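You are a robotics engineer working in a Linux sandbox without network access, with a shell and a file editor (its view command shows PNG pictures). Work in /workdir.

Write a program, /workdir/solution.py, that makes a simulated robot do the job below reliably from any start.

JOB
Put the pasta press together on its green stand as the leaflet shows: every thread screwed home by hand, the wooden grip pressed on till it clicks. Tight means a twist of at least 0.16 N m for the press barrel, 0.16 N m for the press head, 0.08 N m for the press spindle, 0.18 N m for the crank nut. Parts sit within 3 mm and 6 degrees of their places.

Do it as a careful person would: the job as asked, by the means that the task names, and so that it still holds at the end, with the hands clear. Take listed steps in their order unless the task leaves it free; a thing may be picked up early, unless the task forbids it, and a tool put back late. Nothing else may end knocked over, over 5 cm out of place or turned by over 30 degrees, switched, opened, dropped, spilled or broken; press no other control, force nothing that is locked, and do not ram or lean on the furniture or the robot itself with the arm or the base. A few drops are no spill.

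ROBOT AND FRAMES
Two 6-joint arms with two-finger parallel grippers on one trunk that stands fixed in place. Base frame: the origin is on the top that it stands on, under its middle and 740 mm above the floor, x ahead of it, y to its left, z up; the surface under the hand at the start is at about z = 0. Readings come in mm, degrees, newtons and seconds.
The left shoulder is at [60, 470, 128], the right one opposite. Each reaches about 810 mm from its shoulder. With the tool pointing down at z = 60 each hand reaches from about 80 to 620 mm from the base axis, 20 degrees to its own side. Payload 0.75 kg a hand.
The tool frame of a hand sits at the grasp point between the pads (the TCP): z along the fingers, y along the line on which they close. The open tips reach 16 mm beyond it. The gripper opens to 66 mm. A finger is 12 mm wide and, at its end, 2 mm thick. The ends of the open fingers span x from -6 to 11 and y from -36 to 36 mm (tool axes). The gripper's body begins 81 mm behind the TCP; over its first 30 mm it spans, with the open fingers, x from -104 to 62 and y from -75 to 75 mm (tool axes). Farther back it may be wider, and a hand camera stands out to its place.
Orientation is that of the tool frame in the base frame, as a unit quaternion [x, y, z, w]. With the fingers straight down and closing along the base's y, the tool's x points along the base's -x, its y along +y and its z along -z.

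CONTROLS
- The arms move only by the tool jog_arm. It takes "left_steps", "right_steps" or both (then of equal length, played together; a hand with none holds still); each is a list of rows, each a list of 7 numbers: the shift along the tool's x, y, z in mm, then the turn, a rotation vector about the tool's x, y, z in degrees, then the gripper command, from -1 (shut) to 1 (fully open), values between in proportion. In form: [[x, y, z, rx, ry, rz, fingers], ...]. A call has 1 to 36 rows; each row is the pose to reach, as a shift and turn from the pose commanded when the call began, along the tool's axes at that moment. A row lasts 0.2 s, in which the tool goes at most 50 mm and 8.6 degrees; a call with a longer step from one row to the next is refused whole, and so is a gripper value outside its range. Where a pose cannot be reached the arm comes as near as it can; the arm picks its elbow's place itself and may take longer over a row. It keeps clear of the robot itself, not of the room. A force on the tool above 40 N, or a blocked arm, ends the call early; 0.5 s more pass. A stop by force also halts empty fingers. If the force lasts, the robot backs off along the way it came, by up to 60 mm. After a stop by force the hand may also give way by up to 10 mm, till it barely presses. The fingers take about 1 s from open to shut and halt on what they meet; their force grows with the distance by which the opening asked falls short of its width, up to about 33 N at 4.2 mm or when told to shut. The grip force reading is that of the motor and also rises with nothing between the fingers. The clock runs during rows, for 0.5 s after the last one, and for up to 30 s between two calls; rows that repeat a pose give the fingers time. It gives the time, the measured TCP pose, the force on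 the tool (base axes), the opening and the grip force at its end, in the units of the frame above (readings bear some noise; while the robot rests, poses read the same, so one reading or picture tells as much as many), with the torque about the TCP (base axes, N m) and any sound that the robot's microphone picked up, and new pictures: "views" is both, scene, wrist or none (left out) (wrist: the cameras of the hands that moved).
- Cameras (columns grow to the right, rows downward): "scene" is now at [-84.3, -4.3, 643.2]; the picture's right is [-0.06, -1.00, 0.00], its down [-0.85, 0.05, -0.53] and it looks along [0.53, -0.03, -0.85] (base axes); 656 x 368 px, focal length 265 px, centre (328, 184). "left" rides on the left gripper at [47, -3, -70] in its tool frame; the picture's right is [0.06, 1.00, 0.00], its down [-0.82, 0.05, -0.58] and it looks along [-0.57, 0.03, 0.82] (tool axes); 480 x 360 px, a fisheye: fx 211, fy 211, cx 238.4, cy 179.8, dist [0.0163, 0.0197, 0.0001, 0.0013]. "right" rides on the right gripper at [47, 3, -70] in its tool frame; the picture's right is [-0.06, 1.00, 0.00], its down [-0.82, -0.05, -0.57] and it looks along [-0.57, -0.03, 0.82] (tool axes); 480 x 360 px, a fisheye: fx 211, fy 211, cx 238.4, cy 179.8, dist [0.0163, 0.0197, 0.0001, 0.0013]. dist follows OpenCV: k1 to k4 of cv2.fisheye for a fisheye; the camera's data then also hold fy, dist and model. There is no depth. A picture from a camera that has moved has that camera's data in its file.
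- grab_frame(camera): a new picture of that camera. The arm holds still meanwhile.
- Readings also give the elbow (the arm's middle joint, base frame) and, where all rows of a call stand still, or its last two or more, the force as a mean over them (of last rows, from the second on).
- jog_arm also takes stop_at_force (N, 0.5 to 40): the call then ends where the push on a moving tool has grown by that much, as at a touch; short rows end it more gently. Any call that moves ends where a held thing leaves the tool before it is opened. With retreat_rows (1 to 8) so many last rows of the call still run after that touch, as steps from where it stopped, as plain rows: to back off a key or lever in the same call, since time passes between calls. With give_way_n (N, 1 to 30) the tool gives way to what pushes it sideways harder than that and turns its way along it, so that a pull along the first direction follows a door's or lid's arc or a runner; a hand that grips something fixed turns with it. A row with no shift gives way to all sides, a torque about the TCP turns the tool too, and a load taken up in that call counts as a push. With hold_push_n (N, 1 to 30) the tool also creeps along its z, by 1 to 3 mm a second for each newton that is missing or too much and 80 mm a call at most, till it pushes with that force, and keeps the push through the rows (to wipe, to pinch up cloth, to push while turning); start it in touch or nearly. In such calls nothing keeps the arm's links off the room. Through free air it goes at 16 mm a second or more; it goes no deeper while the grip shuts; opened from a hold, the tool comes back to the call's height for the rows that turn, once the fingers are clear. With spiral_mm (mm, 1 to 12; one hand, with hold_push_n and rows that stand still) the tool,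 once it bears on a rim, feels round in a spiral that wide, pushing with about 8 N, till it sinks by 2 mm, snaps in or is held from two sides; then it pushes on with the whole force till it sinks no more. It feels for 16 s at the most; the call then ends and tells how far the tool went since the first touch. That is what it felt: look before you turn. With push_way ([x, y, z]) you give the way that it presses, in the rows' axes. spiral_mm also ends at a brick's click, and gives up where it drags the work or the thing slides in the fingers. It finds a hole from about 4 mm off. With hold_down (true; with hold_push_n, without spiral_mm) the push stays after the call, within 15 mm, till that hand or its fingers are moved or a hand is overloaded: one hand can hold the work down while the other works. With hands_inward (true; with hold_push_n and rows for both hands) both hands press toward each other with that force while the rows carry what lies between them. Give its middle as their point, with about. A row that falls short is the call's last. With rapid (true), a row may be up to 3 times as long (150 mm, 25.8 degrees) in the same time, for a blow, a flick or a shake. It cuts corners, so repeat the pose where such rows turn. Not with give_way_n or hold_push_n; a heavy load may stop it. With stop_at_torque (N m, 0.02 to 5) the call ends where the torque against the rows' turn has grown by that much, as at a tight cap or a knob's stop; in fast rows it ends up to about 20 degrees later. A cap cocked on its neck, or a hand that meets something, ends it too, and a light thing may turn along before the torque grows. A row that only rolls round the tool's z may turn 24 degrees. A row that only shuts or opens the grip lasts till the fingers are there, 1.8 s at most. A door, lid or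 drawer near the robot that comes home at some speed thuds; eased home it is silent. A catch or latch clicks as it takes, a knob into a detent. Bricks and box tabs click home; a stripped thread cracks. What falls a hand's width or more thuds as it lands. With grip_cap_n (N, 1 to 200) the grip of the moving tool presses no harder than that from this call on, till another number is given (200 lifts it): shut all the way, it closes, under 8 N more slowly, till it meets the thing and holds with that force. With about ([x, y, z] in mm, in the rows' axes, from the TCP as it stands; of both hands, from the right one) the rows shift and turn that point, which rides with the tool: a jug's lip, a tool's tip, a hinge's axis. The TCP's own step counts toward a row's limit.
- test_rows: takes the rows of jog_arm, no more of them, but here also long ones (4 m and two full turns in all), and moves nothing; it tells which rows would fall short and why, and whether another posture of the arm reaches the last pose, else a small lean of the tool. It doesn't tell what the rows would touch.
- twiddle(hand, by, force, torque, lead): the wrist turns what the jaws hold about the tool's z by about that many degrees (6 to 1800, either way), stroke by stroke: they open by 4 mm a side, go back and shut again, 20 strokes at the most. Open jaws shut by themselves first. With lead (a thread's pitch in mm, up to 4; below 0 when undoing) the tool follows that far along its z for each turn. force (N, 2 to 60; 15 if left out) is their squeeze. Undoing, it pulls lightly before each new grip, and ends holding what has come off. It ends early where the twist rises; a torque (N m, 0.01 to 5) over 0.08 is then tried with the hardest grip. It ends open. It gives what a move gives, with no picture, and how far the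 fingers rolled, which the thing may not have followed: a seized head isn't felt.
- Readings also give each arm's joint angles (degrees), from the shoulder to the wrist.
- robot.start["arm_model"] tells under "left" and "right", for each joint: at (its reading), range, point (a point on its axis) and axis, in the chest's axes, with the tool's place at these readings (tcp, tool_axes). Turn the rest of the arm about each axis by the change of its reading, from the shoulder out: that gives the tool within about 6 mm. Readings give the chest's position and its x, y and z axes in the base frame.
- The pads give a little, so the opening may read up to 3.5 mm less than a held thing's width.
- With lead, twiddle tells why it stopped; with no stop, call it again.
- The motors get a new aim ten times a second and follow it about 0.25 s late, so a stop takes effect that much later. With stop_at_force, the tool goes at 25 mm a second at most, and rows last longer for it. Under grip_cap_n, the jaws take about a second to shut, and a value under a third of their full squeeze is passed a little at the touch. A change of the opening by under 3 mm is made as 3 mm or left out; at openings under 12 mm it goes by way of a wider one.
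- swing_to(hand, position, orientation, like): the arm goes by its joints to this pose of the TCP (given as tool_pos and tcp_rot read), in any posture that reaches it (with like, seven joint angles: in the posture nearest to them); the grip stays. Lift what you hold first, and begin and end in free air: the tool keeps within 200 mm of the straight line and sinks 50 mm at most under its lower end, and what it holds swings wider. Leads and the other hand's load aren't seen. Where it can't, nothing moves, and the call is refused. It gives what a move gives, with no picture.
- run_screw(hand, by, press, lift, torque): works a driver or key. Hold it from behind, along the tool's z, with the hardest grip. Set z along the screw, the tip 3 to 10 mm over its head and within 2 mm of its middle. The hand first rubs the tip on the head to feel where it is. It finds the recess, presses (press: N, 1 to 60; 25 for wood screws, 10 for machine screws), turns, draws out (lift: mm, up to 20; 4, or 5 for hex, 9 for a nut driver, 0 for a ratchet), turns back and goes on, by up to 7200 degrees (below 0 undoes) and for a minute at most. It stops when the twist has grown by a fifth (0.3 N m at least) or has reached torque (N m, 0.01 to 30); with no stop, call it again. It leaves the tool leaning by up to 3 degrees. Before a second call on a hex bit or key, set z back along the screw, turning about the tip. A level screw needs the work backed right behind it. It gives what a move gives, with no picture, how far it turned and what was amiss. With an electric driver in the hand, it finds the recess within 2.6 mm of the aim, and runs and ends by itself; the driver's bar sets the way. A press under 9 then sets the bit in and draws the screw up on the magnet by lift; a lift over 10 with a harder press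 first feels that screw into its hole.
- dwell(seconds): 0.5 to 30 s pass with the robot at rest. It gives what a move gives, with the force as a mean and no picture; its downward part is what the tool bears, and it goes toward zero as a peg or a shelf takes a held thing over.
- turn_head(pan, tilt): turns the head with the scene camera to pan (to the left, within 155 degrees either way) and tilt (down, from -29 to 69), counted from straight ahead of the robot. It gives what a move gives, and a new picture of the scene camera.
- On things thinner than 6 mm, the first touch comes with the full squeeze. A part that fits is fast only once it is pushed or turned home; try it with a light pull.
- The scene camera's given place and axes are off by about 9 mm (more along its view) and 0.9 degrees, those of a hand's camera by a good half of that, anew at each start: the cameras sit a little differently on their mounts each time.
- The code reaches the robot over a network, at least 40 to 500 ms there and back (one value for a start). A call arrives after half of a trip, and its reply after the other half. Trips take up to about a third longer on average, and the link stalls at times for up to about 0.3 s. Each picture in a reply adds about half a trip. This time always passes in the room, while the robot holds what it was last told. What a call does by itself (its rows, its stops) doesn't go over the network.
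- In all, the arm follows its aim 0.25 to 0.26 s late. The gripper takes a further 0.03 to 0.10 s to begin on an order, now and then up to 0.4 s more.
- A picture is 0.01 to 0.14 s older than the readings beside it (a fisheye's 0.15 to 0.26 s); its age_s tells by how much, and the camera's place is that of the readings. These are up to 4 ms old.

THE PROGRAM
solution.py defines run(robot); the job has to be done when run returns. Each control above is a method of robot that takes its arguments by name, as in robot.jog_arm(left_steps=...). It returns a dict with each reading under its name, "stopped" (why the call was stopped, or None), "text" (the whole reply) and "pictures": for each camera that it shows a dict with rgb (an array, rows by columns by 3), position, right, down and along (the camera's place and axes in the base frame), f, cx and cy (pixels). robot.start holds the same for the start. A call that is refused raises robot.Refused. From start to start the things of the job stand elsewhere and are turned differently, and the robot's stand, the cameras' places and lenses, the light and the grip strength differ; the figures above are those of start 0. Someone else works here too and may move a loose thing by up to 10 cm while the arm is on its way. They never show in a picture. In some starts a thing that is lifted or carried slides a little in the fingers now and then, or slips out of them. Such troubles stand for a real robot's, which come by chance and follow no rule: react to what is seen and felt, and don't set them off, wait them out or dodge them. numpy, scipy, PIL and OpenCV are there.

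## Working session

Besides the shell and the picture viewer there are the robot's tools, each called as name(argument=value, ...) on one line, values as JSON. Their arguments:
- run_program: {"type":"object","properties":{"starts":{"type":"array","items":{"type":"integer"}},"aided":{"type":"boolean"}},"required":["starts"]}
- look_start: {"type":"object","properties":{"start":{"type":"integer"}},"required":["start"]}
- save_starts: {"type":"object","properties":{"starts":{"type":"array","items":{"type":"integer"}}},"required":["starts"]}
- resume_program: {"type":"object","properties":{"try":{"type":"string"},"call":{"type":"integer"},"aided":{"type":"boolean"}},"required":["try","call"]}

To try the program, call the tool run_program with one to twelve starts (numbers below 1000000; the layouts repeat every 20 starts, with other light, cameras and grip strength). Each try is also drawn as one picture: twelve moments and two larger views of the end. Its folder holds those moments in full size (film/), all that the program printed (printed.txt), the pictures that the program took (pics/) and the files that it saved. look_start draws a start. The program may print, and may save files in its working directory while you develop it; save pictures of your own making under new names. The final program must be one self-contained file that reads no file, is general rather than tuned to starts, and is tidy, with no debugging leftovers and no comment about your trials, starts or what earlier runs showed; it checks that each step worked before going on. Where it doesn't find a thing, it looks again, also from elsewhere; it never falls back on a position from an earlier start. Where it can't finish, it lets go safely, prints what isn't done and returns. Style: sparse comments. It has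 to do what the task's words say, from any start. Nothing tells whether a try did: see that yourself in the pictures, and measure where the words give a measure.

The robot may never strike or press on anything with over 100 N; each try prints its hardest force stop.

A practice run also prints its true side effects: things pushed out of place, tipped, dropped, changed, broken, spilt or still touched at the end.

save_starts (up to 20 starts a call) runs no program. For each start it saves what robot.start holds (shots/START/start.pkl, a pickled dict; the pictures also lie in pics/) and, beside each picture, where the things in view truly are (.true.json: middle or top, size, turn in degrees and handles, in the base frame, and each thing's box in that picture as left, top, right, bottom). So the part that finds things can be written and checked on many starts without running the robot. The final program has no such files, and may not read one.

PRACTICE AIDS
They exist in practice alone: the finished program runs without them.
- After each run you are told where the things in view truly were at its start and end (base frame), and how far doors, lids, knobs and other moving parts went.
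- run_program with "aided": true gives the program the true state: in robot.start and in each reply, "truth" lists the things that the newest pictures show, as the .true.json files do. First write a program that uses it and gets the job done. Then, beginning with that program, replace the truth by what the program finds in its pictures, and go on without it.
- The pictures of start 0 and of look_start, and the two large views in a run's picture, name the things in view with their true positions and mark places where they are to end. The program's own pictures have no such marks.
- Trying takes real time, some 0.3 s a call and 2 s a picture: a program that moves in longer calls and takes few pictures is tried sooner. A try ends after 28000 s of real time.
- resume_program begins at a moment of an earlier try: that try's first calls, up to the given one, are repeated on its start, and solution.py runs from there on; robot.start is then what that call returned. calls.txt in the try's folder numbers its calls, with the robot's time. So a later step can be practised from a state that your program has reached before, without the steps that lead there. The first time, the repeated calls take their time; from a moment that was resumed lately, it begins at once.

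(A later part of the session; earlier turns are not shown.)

```bash
cd /workdir && wc -l dev/m*.py && ls dev
```

```text
   141 dev/m1_geometry.py
   199 dev/m2_shapes.py
   388 dev/m3_vision.py
   317 dev/m4_motion.py
   213 dev/m5_survey.py
   323 dev/m6_handling.py
   429 dev/m7_assembly.py
    31 dev/models0.py
  2041 total
__pycache__
arm0.py
ba.py
bad.pkl
boot.py
build.py
data3.pkl
det.pkl
devtools.py
drop.py
ed.py
exp.py
full.py
k42.pkl
kin.py
logger.py
look.py
m1_geometry.py
m2_shapes.py
m3_vision.py
m4_motion.py
m5_survey.py
m6_handling.py
m7_assembly.py
models0.py
nut.py
old
peck.py
res.py
sheet.py
slides.py
sp.pkl
t1.py
t10.py
t11.py
t12.py
t13.py
t14.py
t15.py
t16.py
t17.py
t18.py
t19.py
t2.py
t20.py
t21.py
t22.py
t23.py
t24.py
t25.py
t26.py
t27.py
t3.py
t4.py
t5.py
t6.py
t7.py
t8.py
t9.py
tracer.py
turns.py
vis0.py
```

```bash
cd /workdir && cat dev/m7_assembly.py
```

```text
from m6_handling import *


# ---------------------------------------------------------------- putting the press together

# In the leaflet's order. Heights of each part's foot: where it meets its seat, where it has surely gone in, where the
# hand lets go of it, where it then rests, and at home; and the parts that show where the seat is.
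Seat = namedtuple('Seat', 'rim taken low rests home marks')
SEATS = {
    'die': Seat(95.0, 92.0, 90.0, 89.0, 89.0, ['stand']),
    'barrel': Seat(95.5, 93.2, 91.5, 91.5, 83.3, ['stand', 'die']),
    'piston': Seat(187.0, 183.5, 159.0, 105.0, 105.0, ['barrel']),
    'head': Seat(188.3, 186.9, 185.7, 185.7, 176.7, ['barrel']),
    'spindle': Seat(210.3, 207.7, 206.0, 206.0, 170.0, ['head']),
    'crank': Seat(240.3, 237.1, 235.0, 234.0, 229.0, ['head', 'spindle']),
    'nut': Seat(254.3, 250.8, 248.5, 248.4, 241.0, ['head', 'spindle']),
    'grip': Seat(263.0, 259.8, 250.0, 242.3, 241.2, ['crank']),
}

# Turns from where a thread takes to where it is home, and the twist that counts as tight.
THREADS = {'barrel': (2.5, 0.16), 'head': (3.0, 0.16), 'spindle': (4.5, 0.08), 'nut': (6.0, 0.18)}

# Offsets tried when a part does not find its seat: along the fingers' heading, and across it.
PECKS = [(0, 0), (0, 0), (1.5, 0), (-1.5, 0), (0, 1.3), (0, -1.3), (3, 0), (-3, 0)]
TIP = np.array([8.8, 0.0, 15.9])


class Assembly(Handler):
    def __init__(self, robot):
        super().__init__(robot)
        self.square, self.slack = 0.0, 0.0

    radii, deeper = (1.0, 1.7, 2.4), 2.0

    def axis(self, name):
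        """The point on the table under a part's seat."""
        if name == 'grip':
            return carry(self.room.poses['crank'], (CRANK_THROW, 0, 0)) * [1, 1, 0]
        return self.room.poses['stand'][:3, 3]

    def bearing(self, arm, name):
        to = self.axis(name) - arm.links.base
        return np.arctan2(to[1], to[0])

    def berth(self, arm, name, grasp, width):
        """The best way to hold a part over its seat in this grasp, as (cost, arm, the part's yaw), or None."""
        seat = SEATS[name]
        if name == 'crank':
            yaws = self.square + np.arange(4) * np.pi / 2
        else:
            yaws = self.bearing(arm, name) - heading(grasp) + np.arange(-45, 46, 15) * DEG
        options = [(0, arm, [frame(self.axis(name) + z * UP, rz(yaw)) @ grasp for z in (seat.low, seat.rim + 30)],
                    min(OPEN, width + 14), yaw) for yaw in yaws]
        return self.cheapest(options, [name, *self.built, 'stand'])

    def seating_cost(self, name):
        known = {}

        def cost(arm, grasp):
            kind = arm, grasp.lean, round(carry(grasp.pose, PAD)[2] / 5)
            if kind not in known:
                known[kind] = self.berth(arm, name, grasp.pose, grasp.width)
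            return known[kind][0] if known[kind] else np.inf
        return cost

    def sight_seat(self, view, name, others):
        """How far a view shows a part's seat from where it is believed to be."""
        poses, pull, weight = self.room.poses, np.zeros(3), np.eye(3) * 0.1
        for mark in SEATS[name].marks:
            fit = Fit(view, SHAPES[mark], poses[mark], spread((1.2, 1.2, 0.6), (0, 0, 0.7 * (mark == 'crank'))),
                      others + self.room.bodies([mark, name]))
            if fit.score > 0.6:
                point = carry(inv(poses[mark]), self.axis(name))
                trust = np.linalg.inv(fit.covariance[:3, :3] + 0.1 * np.eye(3))
                pull, weight = pull + trust @ (carry(fit.pose, point) - self.axis(name)), weight + trust
        return np.linalg.solve(weight, pull)

    def watch(self, arm, name):
        """Brings the other hand to where its camera sees a part's seat from the side. Returns it, or None."""
        swing = np.clip(wrap(heading(arm.tool) + np.pi / 2 - self.bearing(arm.other, name), np.pi) / DEG, -45, 45)
        return self.look_at(arm.other, self.axis(name) + SEATS[name].rim * UP, 160, 22, swing) and arm.other

    def measure(self, arm, watcher, name):
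        """Measures the held part against its seat, whose place in the arm's last view it returns."""
        held = self.in_hand(arm)
        own = self.sight_seat(arm.view, name, [(held.shape, held.pose)]) * [1, 1, 0]
        if watcher:
            watcher.look()
            hand = arm.bodies(load=False)
            gauge = self.sight_seat(watcher.view, name, hand + [(held.shape, held.pose)]) - own
            guess = shifted(held.pose, gauge)
            basis = spread(np.array([2.5, 0.4, 2.0]), np.array([0.4, 3.0, 0.4]), rz(heading(arm.tool)),
                           about=carry(arm.tool, PAD) - held.pose[:3, 3])
            fit = Fit(watcher.view, held.shape, guess, basis, hand + self.room.bodies([name]), reach=12)
            self.dev = fit, held  # DEV
            if fit.score > 0.6:
                arm.grasp = inv(shifted(fit.pose, -gauge)) @ arm.tool
        return self.axis(name) + own

    def sunk(self, arm, watcher, name):
        """Whether the held part's foot has gone into its seat."""
        place = self.measure(arm, watcher, name)
        foot = arm.load[:3, 3] - place
        return foot[2] < SEATS[name].taken and np.linalg.norm(foot[:2]) < 3

    def scrub(self, arm, name):
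        """Bears on the seat's rim and feels round in widening circles, until the part sinks."""
        T, square = arm.target, name == 'crank'
        for radius in self.radii:
            T = shifted(T, -(0.4 if square else self.deeper) * UP)
            arm.play([arm.links.inverse(spun(T, self.axis(name), 2.5 * DEG * radius * np.sin(a / 1.5) * square))
                      + arm.steer(arm.foot, radius * np.array([np.cos(a), np.sin(a)])) for a in np.arange(12) * np.pi / 4])
            if arm.load[2, 3] < SEATS[name].taken - 0.5:
                break
        arm.follow([T], look=True)

    def peck(self, arm, watcher, name, yaw, offset):
        """Lowers the held part onto its seat, off by this much. Returns whether it has gone in."""
        def hand(z):
            return frame(place + z * UP, rz(yaw)) @ arm.grasp

        seat, place = SEATS[name], self.measure(arm, watcher, name)
        if strain(arm, [hand(seat.rim)]) == np.inf:
            raise Trouble(f'the {name} has turned in the fingers')
        arm.line(hand(seat.rim + 14), 5)
        arm.settle(hand(seat.rim + 13), arm.foot, 2.0, 3.5)
        arm.look()
        place = self.measure(arm, watcher, name) + rz(heading(arm.tool)) @ [*offset, 0]
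        arm.settle(hand(arm.load[2, 3]), arm.foot, 1.5, 3.5)
        arm.lower(hand(seat.rim + 1.5), arm.foot)
        arm.line(shifted(arm.target, (max(seat.low - 2, seat.rim - 6) - arm.load[2, 3]) * UP), 1.5, look=True)
        if self.sunk(arm, watcher, name):
            return True
        self.scrub(arm, name)
        return self.sunk(arm, watcher, name)

    def insert(self, arm, name):
        """Lowers the held part into its seat."""
        seat, berth = SEATS[name], self.berth(arm, name, arm.grasp, arm.width)
        if berth is None:
            raise Trouble(f'the {name} has turned in the fingers')
        arm.travel(frame(self.axis(name) + (seat.rim + 24) * UP, rz(berth[2])) @ arm.grasp, look=True)
        watcher = self.watch(arm, name)
        for offset in PECKS:
            if self.peck(arm, watcher, name, berth[2], offset):
                if seat.low < seat.rim - 8:
                    arm.line(shifted(arm.target, (seat.low - arm.load[2, 3]) * UP), 3)
                return
            arm.line(shifted(arm.tool, 26 * UP), 4, look=True)
        raise Trouble(f'the {name} does not go into its seat')

    def sight_part(self, view, name, heights):
        """The best fit of a part at its seat, from guesses at these heights."""
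        others, fits, R = self.room.bodies([name]), [], self.room.poses[name][:3, :3]
        for z in heights:
            tilt = (0.3, 5, 1) if name == 'crank' else 0.5
            fits.append(Fit(view, SHAPES[name], frame(self.axis(name) + z * UP, R), spread((0.6, 0.6, 2), tilt, R), others))
        return max(fits, key=lambda fit: fit.score)

    def inspect(self, name, heights, view=None):
        """Measures how high a part sits at its seat, from elsewhere if this view does not show it."""
        poses, middle = self.room.poses, self.axis(name) + (heights[0] + SHAPES[name].middle[2]) * UP
        for swing in (None, 30, -30):
            view = view if swing is None else self.view_of(middle, 170, 35, swing)
            fit = view and self.sight_part(view, name, heights)
            if fit and fit.score > 0.65:
                poses[name] = frame(self.axis(name) + fit.pose[2, 3] * UP, poses[name][:3, :3])
                return fit.pose[2, 3]
        self.room.forget(name)
        raise Trouble(f'the {name} is not on the press')

    def inspect_piston(self, view):
        """Looks for the piston's blue top down in the barrel."""
        mouth = self.axis('piston') + SEATS['piston'].rim * UP
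        for swing in (None, 30, -30):
            view = view if swing is None else self.view_of(mouth + 2 * UP, 150, 70, swing)
            if view:
                inner, rim = (view.project(circle(*mouth[:2], radius, mouth[2], 4)[0]) for radius in (5, 21.5))
                red, _, blue = sample(view.rgb, inner).mean(0)
                if blue > 1.15 * red and share(view, 'blue', rim) < 0.15:
                    return
        self.room.poses['piston'][2, 3] = mouth[2]
        self.room.forget('piston')
        raise Trouble('the piston is not down in the barrel')

    def accept(self, name, yaw=0.0, view=None):
        """Checks that a part has come to rest in its seat."""
        seat = SEATS[name]
        self.room.poses[name] = frame(self.axis(name) + seat.rests * UP, rz(yaw))
        if name == 'piston':
            self.inspect_piston(view)
        else:
            self.inspect(name, (seat.rests, seat.rim, seat.home), view)
        self.built.append(name)

    def place(self, name):
        """Fetches a part and leaves it in its seat. One that was lost over its seat is looked for there first."""
        room, mouth = self.room, self.axis(name) + (SEATS[name].rim - 3) * UP
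        seen = room.last_seen.get(name, np.zeros(3))
        if name not in room.poses and np.linalg.norm((seen - mouth - 35 * UP) / [60, 60, 75]) < 1:
            with suppress(Trouble):
                if name != 'crank':
                    return self.accept(name)
            self.examine(name, mouth)
        arm = self.fetch(name, self.seating_cost(name))
        room.heard = ''
        self.insert(arm, name)
        yaw = yaw_of(arm.load)
        room.poses[name] = arm.load
        self.let_go(arm, backed(arm.tool, 32))
        self.accept(name, yaw, arm.view)

    def strokes(self, name):
        """The best hand for screwing a part, with its lean and the ends of its stroke."""
        seat, (width, high), options = SEATS[name], HOLDS[name][0], []
        for arm in self.arms:
            for lean, half, off in product((20, 25, 30, 35), (60, 45), (0, 15, -15)):
                first, last = self.bearing(arm, name) + np.array([off + half, off - half]) * DEG
                poses = [hand_at(self.axis(name) + (z + high) * UP, azimuth, lean * DEG)
                         for z in (seat.rests + 5, seat.home) for azimuth in np.linspace(first, last, 5)]
                cost = ((lean - 20) / 20) ** 2 + (60 - half) / 20
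                options.append((cost, arm, poses, min(OPEN, width + 12), (lean * DEG, first, last)))
        best = self.cheapest(options, {*self.built, 'stand'} - {'grip'})
        if best is None:
            raise Trouble(f'no hand can turn the {name}')
        return best[1], *best[2]

    def screw(self, name):
        """Screws a part home stroke by stroke, until it resists twice running with more than the twist asked."""
        seat, (turns, twist), (width, high), poses = SEATS[name], THREADS[name], HOLDS[name][0], self.room.poses
        arm, lean, first, last = self.strokes(name)
        axis, lead, wide = self.axis(name), (seat.rests - seat.home) / turns, min(OPEN, width + 12)
        top = poses[name][2, 3] if poses[name][2, 3] < seat.rests - 2 else seat.rests

        def hand(azimuth, turned):
            return hand_at(axis + (max(top - lead * turned, seat.home) + high) * UP, azimuth, lean)

        def stroke(turned, angle, limit):
            arm.settle(hand(first, turned), PAD, 1.2, 2.0)
            arm.grip(0)
            if abs(arm.gap - width) > 3.5:
                raise Trouble(f'the fingers missed the {name}')
            start = heading(arm.tool)
            arm.follow([hand(first - a, turned + a / (2 * np.pi)) for a in np.linspace(0, angle, int(angle / (7 * DEG)) + 2)[1:]],
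                       hold=1, stop_at_torque=limit)
            stop, turned = arm.stopped, turned + wrap(start - heading(arm.tool)) / (2 * np.pi)
            arm.grip(wide)
            if stop and 'torque' not in stop:
                raise Trouble(f'the hand was stopped while it turned the {name}')
            return bool(stop), turned

        self.use(arm)
        middle = (first + last) / 2
        arm.travel(backed(hand(middle, 0), 40), opening=wide)
        arm.line(hand(middle, 0), 6)
        turned, stops = 0.0, 0
        while stops < 2 and turned < turns + 1:
            self.swing(arm, hand, first, turned)
            resisted, turned = stroke(turned, first - last, twist + 0.03)
            stops = stops + 1 if resisted else 0
        self.swing(arm, hand, first, turned)
        stroke(turned, 30 * DEG, 2.5 * twist)
        arm.line(backed(arm.target, 32), 8, look=True)
        height = self.inspect(name, (seat.home, seat.rests), arm.view)
        if height > seat.rests - 2:
            self.built.remove(name)
        if abs(height - seat.home) > 2.2:
            raise Trouble(f'the {name} is not screwed home')

    def swing(self, arm, hand, azimuth, turned):
        now = heading(arm.target)
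        arm.follow([hand(now + wrap(azimuth - now) * t, turned)
                    for t in np.linspace(0, 1, int(abs(wrap(azimuth - now)) / (7.5 * DEG)) + 2)])

    def press(self, name, point, azimuths, opening, force, done):
        """Presses down on a point with the fingertips, harder and harder, until done(height, force) or up to a force."""
        options = []
        for arm, lean in product(self.arms, range(10, 56, 5)):
            for azimuth in azimuths(arm):
                R = pointing(azimuth, lean * DEG)
                T = frame(point - R @ TIP, R)
                options.append(((lean / 30) ** 2, arm, [shifted(T, up * UP) for up in (-5, 30)], opening, T))
        best = self.cheapest(options, [*self.built, 'stand'])
        if best is None:
            raise Trouble(f'no hand can press the {name}')
        _, arm, T = best
        self.use(arm)
        arm.travel(shifted(T, 30 * UP), opening=opening)
        arm.line(shifted(T, 7 * UP), 5)
        arm.settle(shifted(T, 6 * UP), TIP, 0.8, 2.5)
        for depth in range(4, 84, 4):
            arm.line(shifted(T, -depth * UP), 2, hold=2)
            if arm.stopped or arm.force[2] > force or done(carry(arm.tool, TIP)[2], arm.force[2]):
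                break
        arm.line(shifted(T, 35 * UP), 6, look=True)
        return arm

    def find_square(self):
        spindle, sightings = self.room.poses['spindle'], []
        for arm in sorted(self.arms, key=lambda arm: arm.parked):
            for swing in (-45, -15, 15, 45):
                view = len(sightings) < 4 and self.look_at(arm, spindle[:3, 3] + 65 * UP, 125, 40, swing)
                fit = view and Fit(view, SHAPES['spindle'], spindle, spread(1, 0.1), self.room.bodies(['spindle']))
                if fit and fit.score > 0.6:
                    sightings.append((view, fit.pose[:3, 3]))
        if len(sightings) < 2:
            raise Trouble("the spindle's square cannot be made out")
        self.square = square_yaw(sightings)

    def press_crank(self):
        seat, crank = SEATS['crank'], self.room.poses['crank']
        yaw = yaw_of(crank)
        arm = self.press('crank', carry(crank, (-5, 0, 13)), lambda arm: (yaw, yaw + np.pi), 15, 24,
                         lambda height, force: height < seat.home + 13.5 and force > 8)
        if self.inspect('crank', (seat.home, seat.rests), arm.view) > seat.home + 3:
            raise Trouble('the crank is not down on its square')

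    def sight_crank(self):
        """Measures where the mounted crank points, and keeps count of how far it has been turned back."""
        poses = self.room.poses
        crank, others = poses['crank'], self.room.bodies(['crank', 'grip'])
        for swing in (0, 40, -40):
            view = self.view_of(carry(crank, (45, 0, 14)), 170, 50, swing)
            if view:
                fits = [Fit(view, SHAPES['crank'], crank @ frame(R=rz(turn * DEG)), spread(0.8, (0.3, 0.3, 4)), others, 12)
                        for turn in range(-48, 49, 8)]
                fit = max(fits, key=lambda fit: fit.score)
                if fit.score > 0.65:
                    self.slack = max(0, self.slack + between(crank, fit.pose)[5])
                    poses['crank'] = frame(crank[:3, 3], rz(yaw_of(fit.pose)))
                    if 'grip' in self.built:
                        poses['grip'][:2, 3] = self.axis('grip')[:2]
                    return
        raise Trouble('the crank cannot be made out on the press')

    def keep_tight(self, name='nut'):
        """A crank that has been turned back has slackened the spindle; screwing the nut on draws it tight again."""
        self.sight_crank()
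        if self.slack > 2.5 * DEG:
            self.screw(name)
            self.slack = 0.0
            self.sight_crank()

    def press_grip(self):
        def clicked(*_):
            return 'snap' in self.room.heard or 'click' in self.room.heard

        seat, top = SEATS['grip'], carry(self.room.poses['grip'], (0, 0, 52))
        arm = self.press('grip', top, lambda arm: self.bearing(arm, 'grip') + np.array([0, 20, -20]) * DEG, 0, 35, clicked)
        if self.inspect('grip', (seat.home, seat.low), arm.view) > seat.home + 3 or not clicked():
            raise Trouble('the grip has not clicked home')

    def mount(self, name):
        if name == 'crank' and name not in self.built:
            self.find_square()
        if name == 'grip':
            self.keep_tight()
        if name not in self.built:
            self.place(name)
        if name in THREADS:
            self.screw(name)
        elif name == 'crank':
            self.press_crank()
        elif name == 'grip':
            self.press_grip()
        self.room.poses[name][2, 3] = SEATS[name].home

    def recover(self, name):
        """Draws the hands back and empties them."""
        for arm in sorted(self.arms, key=lambda arm: bool(arm.held)):
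            for _ in range(0 if arm.parked else 3):
                with suppress(Trouble):
                    if not arm.held:
                        arm.grip(min(OPEN, max(arm.opening, arm.gap + 14)))
                    arm.draw_back()
                    if arm.held:
                        self.use(arm)
                        self.put_down(arm)
                    break
        for arm in self.arms:
            if arm.held:
                raise DeadEnd(f'the {arm.held} cannot be put down')
        if name not in self.room.poses:
            self.built = [other for other in self.built if other != name]
            self.robot.dwell(seconds=4)

    def make_room(self, name):
        """Moves a part away that would be hard to get at beside the finished press."""
        poses = self.room.poses
        if name in poses:
            poses['column'] = poses['stand']
            later = self.best_grasp(name, tidy(name, poses[name]))
            del poses['column']
            if later is None or later[0] > 1.7:
                self.shift(name)

    def persist(self, action, name, tries):
        for attempt in range(tries):
            try:
                return action(name)
            except Trouble:
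                self.recover(name)
                if attempt == tries - 1:
                    raise

    def withdraw(self):
        """Parks the hands, after lowering whatever they still hold."""
        for arm in self.arms:
            with suppress(Trouble, self.robot.Refused):
                if arm.held:
                    arm.line(shifted(arm.tool, -carry(arm.tool, arm.cloud())[:, 2].min() * UP), 5, stop_at_force=12)
                    self.let_go(arm, backed(arm.tool, 40))
                self.park(arm)


def run(robot):
    press, todo = Assembly(robot), list(SEATS)
    try:
        press.survey()
        for name in todo[2:]:
            press.persist(press.make_room, name, 4)
        while todo:
            press.persist(press.mount, todo[0], 7)
            todo.pop(0)
        press.persist(press.keep_tight, 'nut', 3)
        print('The pasta press is put together.')
    except (Trouble, DeadEnd, robot.Refused) as trouble:
        print(f"Stopped: {trouble}. Not done: {', '.join(todo) or 'the last check that the spindle is tight'}.")
    press.withdraw()
```

```bash
cd /workdir && cat dev/m4_motion.py dev/peck.py
```

```text
from m3_vision import *


# ---------------------------------------------------------------- motion

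class Trouble(Exception):
    """A step did not go as planned."""


class DeadEnd(Exception):
    """The job cannot be finished."""


class Room:
    """Where things are believed to be."""

    def __init__(self):
        self.poses, self.last_seen, self.heard = {}, {}, ''
        self.low, self.high = np.array([-700.0, -565, 0]), np.array([680.0, 565, 2000])
        self.fixtures = [(SHAPES['mast'], frame())] + [(SHAPES['foot'], frame(shoulder(h) * [1, 1, 0])) for h in SIDE]

    def bodies(self, skip=()):
        return self.fixtures + [(SHAPES[name], T) for name, T in self.poses.items() if name not in skip]

    def cover(self, skip=()):
        """The bodies that hide whatever lies on a floor."""
        return self.bodies(['stand', 'holder', *skip]) + [(SHAPES['bridge'], self.poses['stand'])]

    def floor(self, X):
        """The height of the table, the stand's plate or the holder under these points."""
        plate = (np.abs(carry(inv(self.poses['stand']), X)[..., :2]) < [59, 87]).all(-1)
        holder = 'holder' in self.poses and np.linalg.norm((X - self.poses['holder'][:3, 3])[..., :2], axis=-1) < 31
        return 10.2 * plate + 32.0 * holder

    def forget(self, name):
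        self.last_seen[name] = carry(self.poses.pop(name), SHAPES[name].middle)

    def clearance(self, X, skip=(), table=True, most=40, extra=()):
        low, high = X.min(0), X.max(0)
        least = min(*(low - self.low), *(self.high - high), most) if table else most
        for shape, T in [*self.bodies(skip), *extra]:
            middle = carry(T, shape.middle)
            if np.linalg.norm(middle - np.clip(middle, low, high)) < shape.size + least:
                near = X[((X - middle) ** 2).sum(1) < (shape.size + max(least, 0)) ** 2]
                if len(near):
                    least = min(least, shape.distance(carry(inv(T), near)).min())
        return least


OPEN = 66.0
SAG = np.array([0, 0.95, 0.48, 0, 0, 0]) * DEG
FRICTION = np.array([0.15, 0.6, 0.4, 0.18, 0.18, 0.18]) * DEG
NIMBLE = np.array([0.4, 0, 0, 1, 1, 0])
TWISTY = np.array([0.1, 0.1, 0.1, 0.6, 0.6, 1])
STILL = np.eye(4)


def slide(A, B, step, turn=6.0):
    """Poses along the straight way from A to B, without A."""
    twist = between(A, B)
    n = int(max(np.linalg.norm(twist[:3]) / step, np.linalg.norm(twist[3:]) / DEG / turn)) + 1
    return [nudged(A, twist * i / n) for i in range(1, n + 1)]


def camera_pose(picture):
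    axes = Rotation.from_matrix(np.transpose([picture['right'], picture['down'], picture['along']]))
    return frame(picture['position'], axes.as_matrix())


class Arm:
    """One arm. Poses are true ones; joint errors, sag and friction are made up for in the commands."""

    def __init__(self, robot, room, hand):
        self.robot, self.room, self.hand, self.other = robot, room, hand, None
        self.nominal, self.links = Linkage(hand), Linkage(hand)
        self.errors, self.trim, self.way = np.zeros(15), np.zeros(6), np.zeros(6)
        self.opening, self.view, self.parked, self.failed = OPEN, None, False, []
        self.held, self.grasp, self.width = None, None, 0.0
        self.note(robot.start)
        self.mount = inv(self.read_pose) @ camera_pose(robot.start['pictures'][hand])
        self.aim = self.read_joints
        self.command = self.nominal.forward(self.aim - 0.7 * self.lag(self.aim))

    def correct(self, errors):
        self.aim = self.aim + errors[:6] - self.errors[:6]
        self.errors, self.links = errors, Linkage(self.hand, errors[12:])

    def note(self, reply):
        h = self.hand
        self.read_pose = frame(reply[h + '_tool_pos'], Rotation.from_quat(reply[h + '_tcp_rot']).as_matrix())
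        self.read_joints, self.gap = self.nominal.inverse(self.read_pose), reply[h + '_finger_gap']
        self.force = np.array(reply.get(h + '_mean force', reply[h + '_contact_force']))
        self.torque, self.stopped = np.array(reply[h + '_wrist_torque']), reply.get('stopped')
        self.text = reply.get('text', '')
        self.room.heard += f" {reply.get('heard') or ''}"

    @property
    def joints(self):
        return self.read_joints + self.errors[:6]

    @property
    def tool(self):
        return self.links.forward(self.joints)

    @property
    def target(self):
        return self.links.forward(self.aim)

    @property
    def load(self):
        """The pose of the held part."""
        return self.tool @ inv(self.grasp)

    @property
    def foot(self):
        """The held part's origin in the tool's frame."""
        return inv(self.grasp)[:3, 3]

    def bodies(self, load=True):
        tool, at, _ = self.links.chain(self.joints)
        x, y, z = unit(at[4] - at[2])
        forearm = frame(at[2], pointing(np.arctan2(y, x), np.arccos(-z)))
        own = [(GRIPPER, tool), (fingers(round(self.gap)), tool), (SHAPES['forearm'], forearm)]
        return own + [(SHAPES[self.held], self.load)] if self.held and load else own

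    def lag(self, q):
        """How far the joints come to rest from their command, by weight and by friction."""
        reach = np.linalg.norm((self.links.forward(q)[:3, 3] - shoulder(self.hand))[:2])
        return (SAG - FRICTION * self.way) * [1, reach / 450, 1, 1, 1, 1]

    def commanded(self, q):
        self.way = np.clip(self.way + (q - self.aim) / (0.1 * DEG), -1, 1)
        self.aim = q
        return self.nominal.forward(q - self.errors[:6] - self.lag(q) + self.trim)

    def play(self, path, opening=None, hold=0, look=False, **options):
        """Runs a path of joint vectors, one a row."""
        self.opening = self.opening if opening is None else opening
        steps, last = [], self.command
        for q in list(path) + [path[-1] if len(path) else self.aim] * max(hold, 2 * look):
            steps += [(T, q, self.way) for T in slide(last, self.commanded(q), 49, 8.5)]
            last = steps[-1][0]
        for first in range(0, len(steps), 36):
            batch, start = steps[first:first + 36], self.command
            rows = [between(STILL, inv(start) @ T) / [1, 1, 1, DEG, DEG, DEG] for T, _, _ in batch]
            rows = [[*row.round(3).tolist(), float(2 * self.opening / OPEN - 1)] for row in rows]
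            if look and first + 36 >= len(steps):
                options['views'] = 'wrist'
            reply = self.robot.jog_arm(**{self.hand + '_steps': rows}, **options)
            self.note(reply)
            self.command = batch[-1][0]
            if self.stopped:
                self.resume(start, batch)
                break
            if 'out of reach' in self.text:
                short = np.abs(self.joints - batch[-1][1]).max() > 4 * DEG
                self.anchor()
                if short:
                    raise Trouble(f'the {self.hand} arm falls short')
        if self.held and self.gap < 5:
            name, self.held = self.held, None
            self.room.last_seen[name] = self.tool[:3, 3]
            raise Trouble(f'the {name} slipped out of the fingers')
        if self.held and self.gap < self.width - 8:
            self.grasp, self.width = inv(shifted(self.load, -18 * UP)) @ self.tool, self.gap
            raise Trouble(f'the {self.held} has slid far in the fingers')
        if look:
            self.look(reply.get('pictures'))

    def look(self, pictures=None):
        """An idle arm creeps, so its pose is taken anew from the picture."""
        picture = (pictures or self.robot.grab_frame(camera=self.hand)['pictures'])[self.hand]
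        self.read_joints = self.nominal.inverse(camera_pose(picture) @ inv(self.mount))
        self.view = View(self, picture)

    def resume(self, start, batch):
        """After a stop the command stands where the tool got to along the rows."""
        ways = [(T, q, way) for before, (after, q, way) in zip([start] + [step[0] for step in batch], batch)
                for T in slide(before, after, 0.5, 0.5)]
        self.command, _, self.way = min(ways, key=lambda step: np.linalg.norm(
            between(step[0], self.read_pose) * [1, 1, 1, 300, 300, 300]))
        if 'now the measured one' in self.text:
            self.command = self.read_pose
        self.aim = self.joints

    def anchor(self):
        """Reckons the command anew from the readings."""
        self.aim, self.trim = self.joints, np.zeros(6)
        self.command = self.commanded(self.aim)

    def follow(self, poses, **options):
        self.play([self.links.inverse(T) for T in poses], **options)

    def line(self, T, step=12.0, **options):
        self.follow(slide(self.target, T, step), **options)

    def grip(self, opening, **options):
        self.play([], opening, hold=max(1, options.pop('hold', 0)), **options)

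    def cloud(self, opening=None):
        parts = [GRIPPER.cloud, fingers(round(self.opening if opening is None else opening)).cloud]
        if self.held:
            parts.append(carry(inv(self.grasp), SHAPES[self.held].cloud))
        return np.vstack(parts)

    def clearance(self, path, cloud, extra=()):
        """The least distance of hand and arm from the room's things along a path of joint vectors."""
        chains = [self.links.chain(q) for q in path]
        hand = np.vstack([carry(T, cloud) for T, _, _ in chains])
        forearm = np.vstack([np.linspace(at[2], at[4], 8) for _, at, _ in chains])
        heel = np.array([self.links.heel(q) for q in path])
        return min(self.room.clearance(hand, extra=extra), self.room.clearance(forearm, most=78, extra=extra) - 38,
                   self.room.clearance(heel, most=65) - 25)

    def sweep(self, a, b, step=32.0):
        """Joint vectors from a to b, eased in and out, without a."""
        poses = [self.links.forward(q) for q in np.linspace(a, b, 7)]
        twists = np.array([between(A, B) for A, B in zip(poses, poses[1:])])
        rate = np.maximum(np.linalg.norm(twists[:, :3], axis=1) / step, np.linalg.norm(twists[:, 3:], axis=1) / DEG / 7.6)
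        n = int(6 * rate.max()) + 1
        pace = np.cumsum([0.5] + [1] * (n - 1) + [0.5, 0.15])
        return [a + (b - a) * t for t in pace / pace[-1]]

    def route(self, T, opening=None):
        """A path of joint vectors to T, round whatever is in the way, or None."""
        start, goal, other = self.aim, self.links.inverse(T), self.other.bodies()
        cloud = self.cloud(max(self.opening, opening or 0))
        ends = [(self.links.forward(q)[:3, 3], self.clearance([q], cloud, other)) for q in (start, goal)]

        def free(a, b, margin):
            for q in self.sweep(a, b, 12 + margin / 2):
                at = self.links.forward(q)[:3, 3]
                need = min(margin, *(room - 1 + margin / 80 * np.linalg.norm(at - end) for end, room in ends))
                if self.clearance([q], cloud, other) < need:
                    return False
            return True

        def aside(q, by, back=0, twist=0):
            pose = backed(shifted(self.links.forward(q), by), back)
            return np.clip(self.links.inverse(pose) + twist, JOINT_LOW, JOINT_HIGH)

        def joined(stops):
            return [q for a, b in zip(stops, stops[1:]) for q in self.sweep(a, b)]

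        detours = [[], [np.r_[goal[0], start[1:]]], [np.r_[start[0], goal[1:]]]] + [stops for by in (50, 100, 170) for stops in (
            [aside((start + goal) / 2, by * UP)], [aside(goal, 0, by)], [aside(start, 0, by)],
            [aside(start, by * UP), aside(goal, by * UP)])]
        for stops in detours:
            if all(free(a, b, 20) for a, b in zip([start] + stops, stops + [goal])):
                return joined([start, *stops, goal])

        # Grow random branches from both ends until two of them can be joined.
        rng, trees = np.random.default_rng(0), ([[start]], [[goal]])
        for turn in range(500):
            mine, theirs, margin = trees[turn % 2], trees[1 - turn % 2], 16 if turn < 150 else 9
            branch = mine[rng.integers(len(mine)) // rng.integers(1, 3)]
            q = aside(branch[-1], rng.normal((0, 0, 30), 40), rng.uniform(0, 50), rng.normal(0, 0.3, 6) * TWISTY)
            if free(branch[-1], q, margin):
                mine.append(branch + [q])
                near = min(theirs, key=lambda way: np.linalg.norm(way[-1] - q) + 0.2 * len(way))
                if free(q, near[-1], margin):
                    return joined((branch + [q] + near[::-1])[::-1 if turn % 2 else 1])
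        return None

    def travel(self, T, **options):
        path = self.route(T, options.get('opening'))
        if path is None:
            raise Trouble(f'the {self.hand} arm has no free way')
        self.trim, self.parked = np.zeros(6), False
        self.play(path, **options)
        if not self.stopped:
            self.anchor()
        if self.stopped or np.linalg.norm(between(self.tool, T)[:3]) > 25:
            raise Trouble(f'the {self.hand} arm was stopped on its way')

    def draw_back(self):
        """Moves up or back if that gives the hand more room."""
        def room(T):
            path = [self.links.inverse(pose) for pose in slide(self.tool, T, 15)]
            grazes = self.clearance(path, GRIPPER.cloud) < min(6, self.clearance([self.joints], GRIPPER.cloud) - 1)
            return -np.inf if grazes or leeway(path[-1]) < -5 * DEG else min(35, self.clearance(path[-1:], self.cloud()))

        best = max([self.tool, shifted(self.tool, 45 * UP), backed(self.tool, 35), shifted(self.tool, 20 * UP)], key=room)
        self.line(best, 6)

    def steer(self, point, by):
        """The change of base and wrist joints that shifts a point of the tool sideways."""
        tool, at, axes = self.links.chain(self.aim)
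        J = np.cross(axes, carry(tool, point) - at).T[:2] * NIMBLE
        return J.T @ np.linalg.solve(J @ J.T + 100 * np.eye(2), by[:2]) * NIMBLE

    def settle(self, T, point, across=1.0, height=2.0):
        """Corrects the command until a point of the tool is where it would be at T.
        Shoulder and elbow move in jerks, so the last bit is left to the other joints."""
        goal = self.links.inverse(T)
        for turn in range(7):
            miss = carry(T, point) - carry(self.tool, point)
            aside, tilt = np.linalg.norm(miss[:2]), np.linalg.norm(between(self.tool, T)[3:])
            rough = turn < 4 and (aside > 4 or abs(miss[2]) > height or tilt > 2 * DEG)
            if not rough and aside < across:
                break
            self.amend(0.8 * (goal - self.joints) if rough else 0.85 * self.steer(point, miss))
            self.trim, self.aim = self.trim + self.aim - goal, goal
            self.play([], hold=1)
        self.trim, self.aim = self.trim + self.aim - goal, goal

    def amend(self, change):
        self.way, self.trim = np.clip(self.way + change / (0.1 * DEG), -1, 1), self.trim + change

    def lower(self, T, point, step=1.8):
        """Sinks in short steps until a point of the tool is as low as it would be at T, steering it into line."""
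        for _ in range(12):
            miss = carry(T, point) - carry(self.tool, point)
            if miss[2] > -step / 2:
                break
            self.amend(0.7 * self.steer(point, miss))
            self.follow([shifted(self.target, -step * UP)])
"""dev only: tries the scrub with deliberate offsets"""
import sys; sys.path.insert(0, '/workdir/dev')
import m7_assembly as M, tracer as T
from m7_assembly import *
def go(robot,run,tag,name,settings,n=8,off=1.8,seed=0):
    L=T.install(M,robot,save=False); c=T.restore(L,run,tag); rng=np.random.default_rng(seed)
    if name=='crank': c.find_square()
    if name=='grip': c.sight_crank()
    arm=c.persist(lambda n:c.fetch(n,c.seating_cost(n)),name,4); seat=SEATS[name]; b=c.berth(arm,name,arm.grasp,arm.width)
    arm.travel(frame(c.axis(name)+(seat.rim+24)*UP,rz(b[2]))@arm.grasp,look=True); w=c.watch(arm,name); res={}
    old=c.scrub; S={}
    def scrub(*a): S['n']=L.n; old(*a); S['k']=L.n-S['n']-1
    c.scrub=scrub
    try:
        for k in range(n):
            for i,s in enumerate(settings):
                c.radii,c.deeper=s; a=2*np.pi*k/n+0.3; S['k']=0; L.say('TRIAL',s,round(a/DEG))
                ok=c.peck(arm,w,name,b[2],off*np.array([np.cos(a),np.sin(a)])); res.setdefault(s,[]).append(f"{S['k']}{'+' if ok else '-'}")
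                arm.line(shifted(arm.tool,(seat.rim+22-arm.load[2,3])*UP),4,look=True)
    except Trouble as e: print('TROUBLE',e)
    print()
    for s,r in res.items(): print(s,' '.join(r))
```

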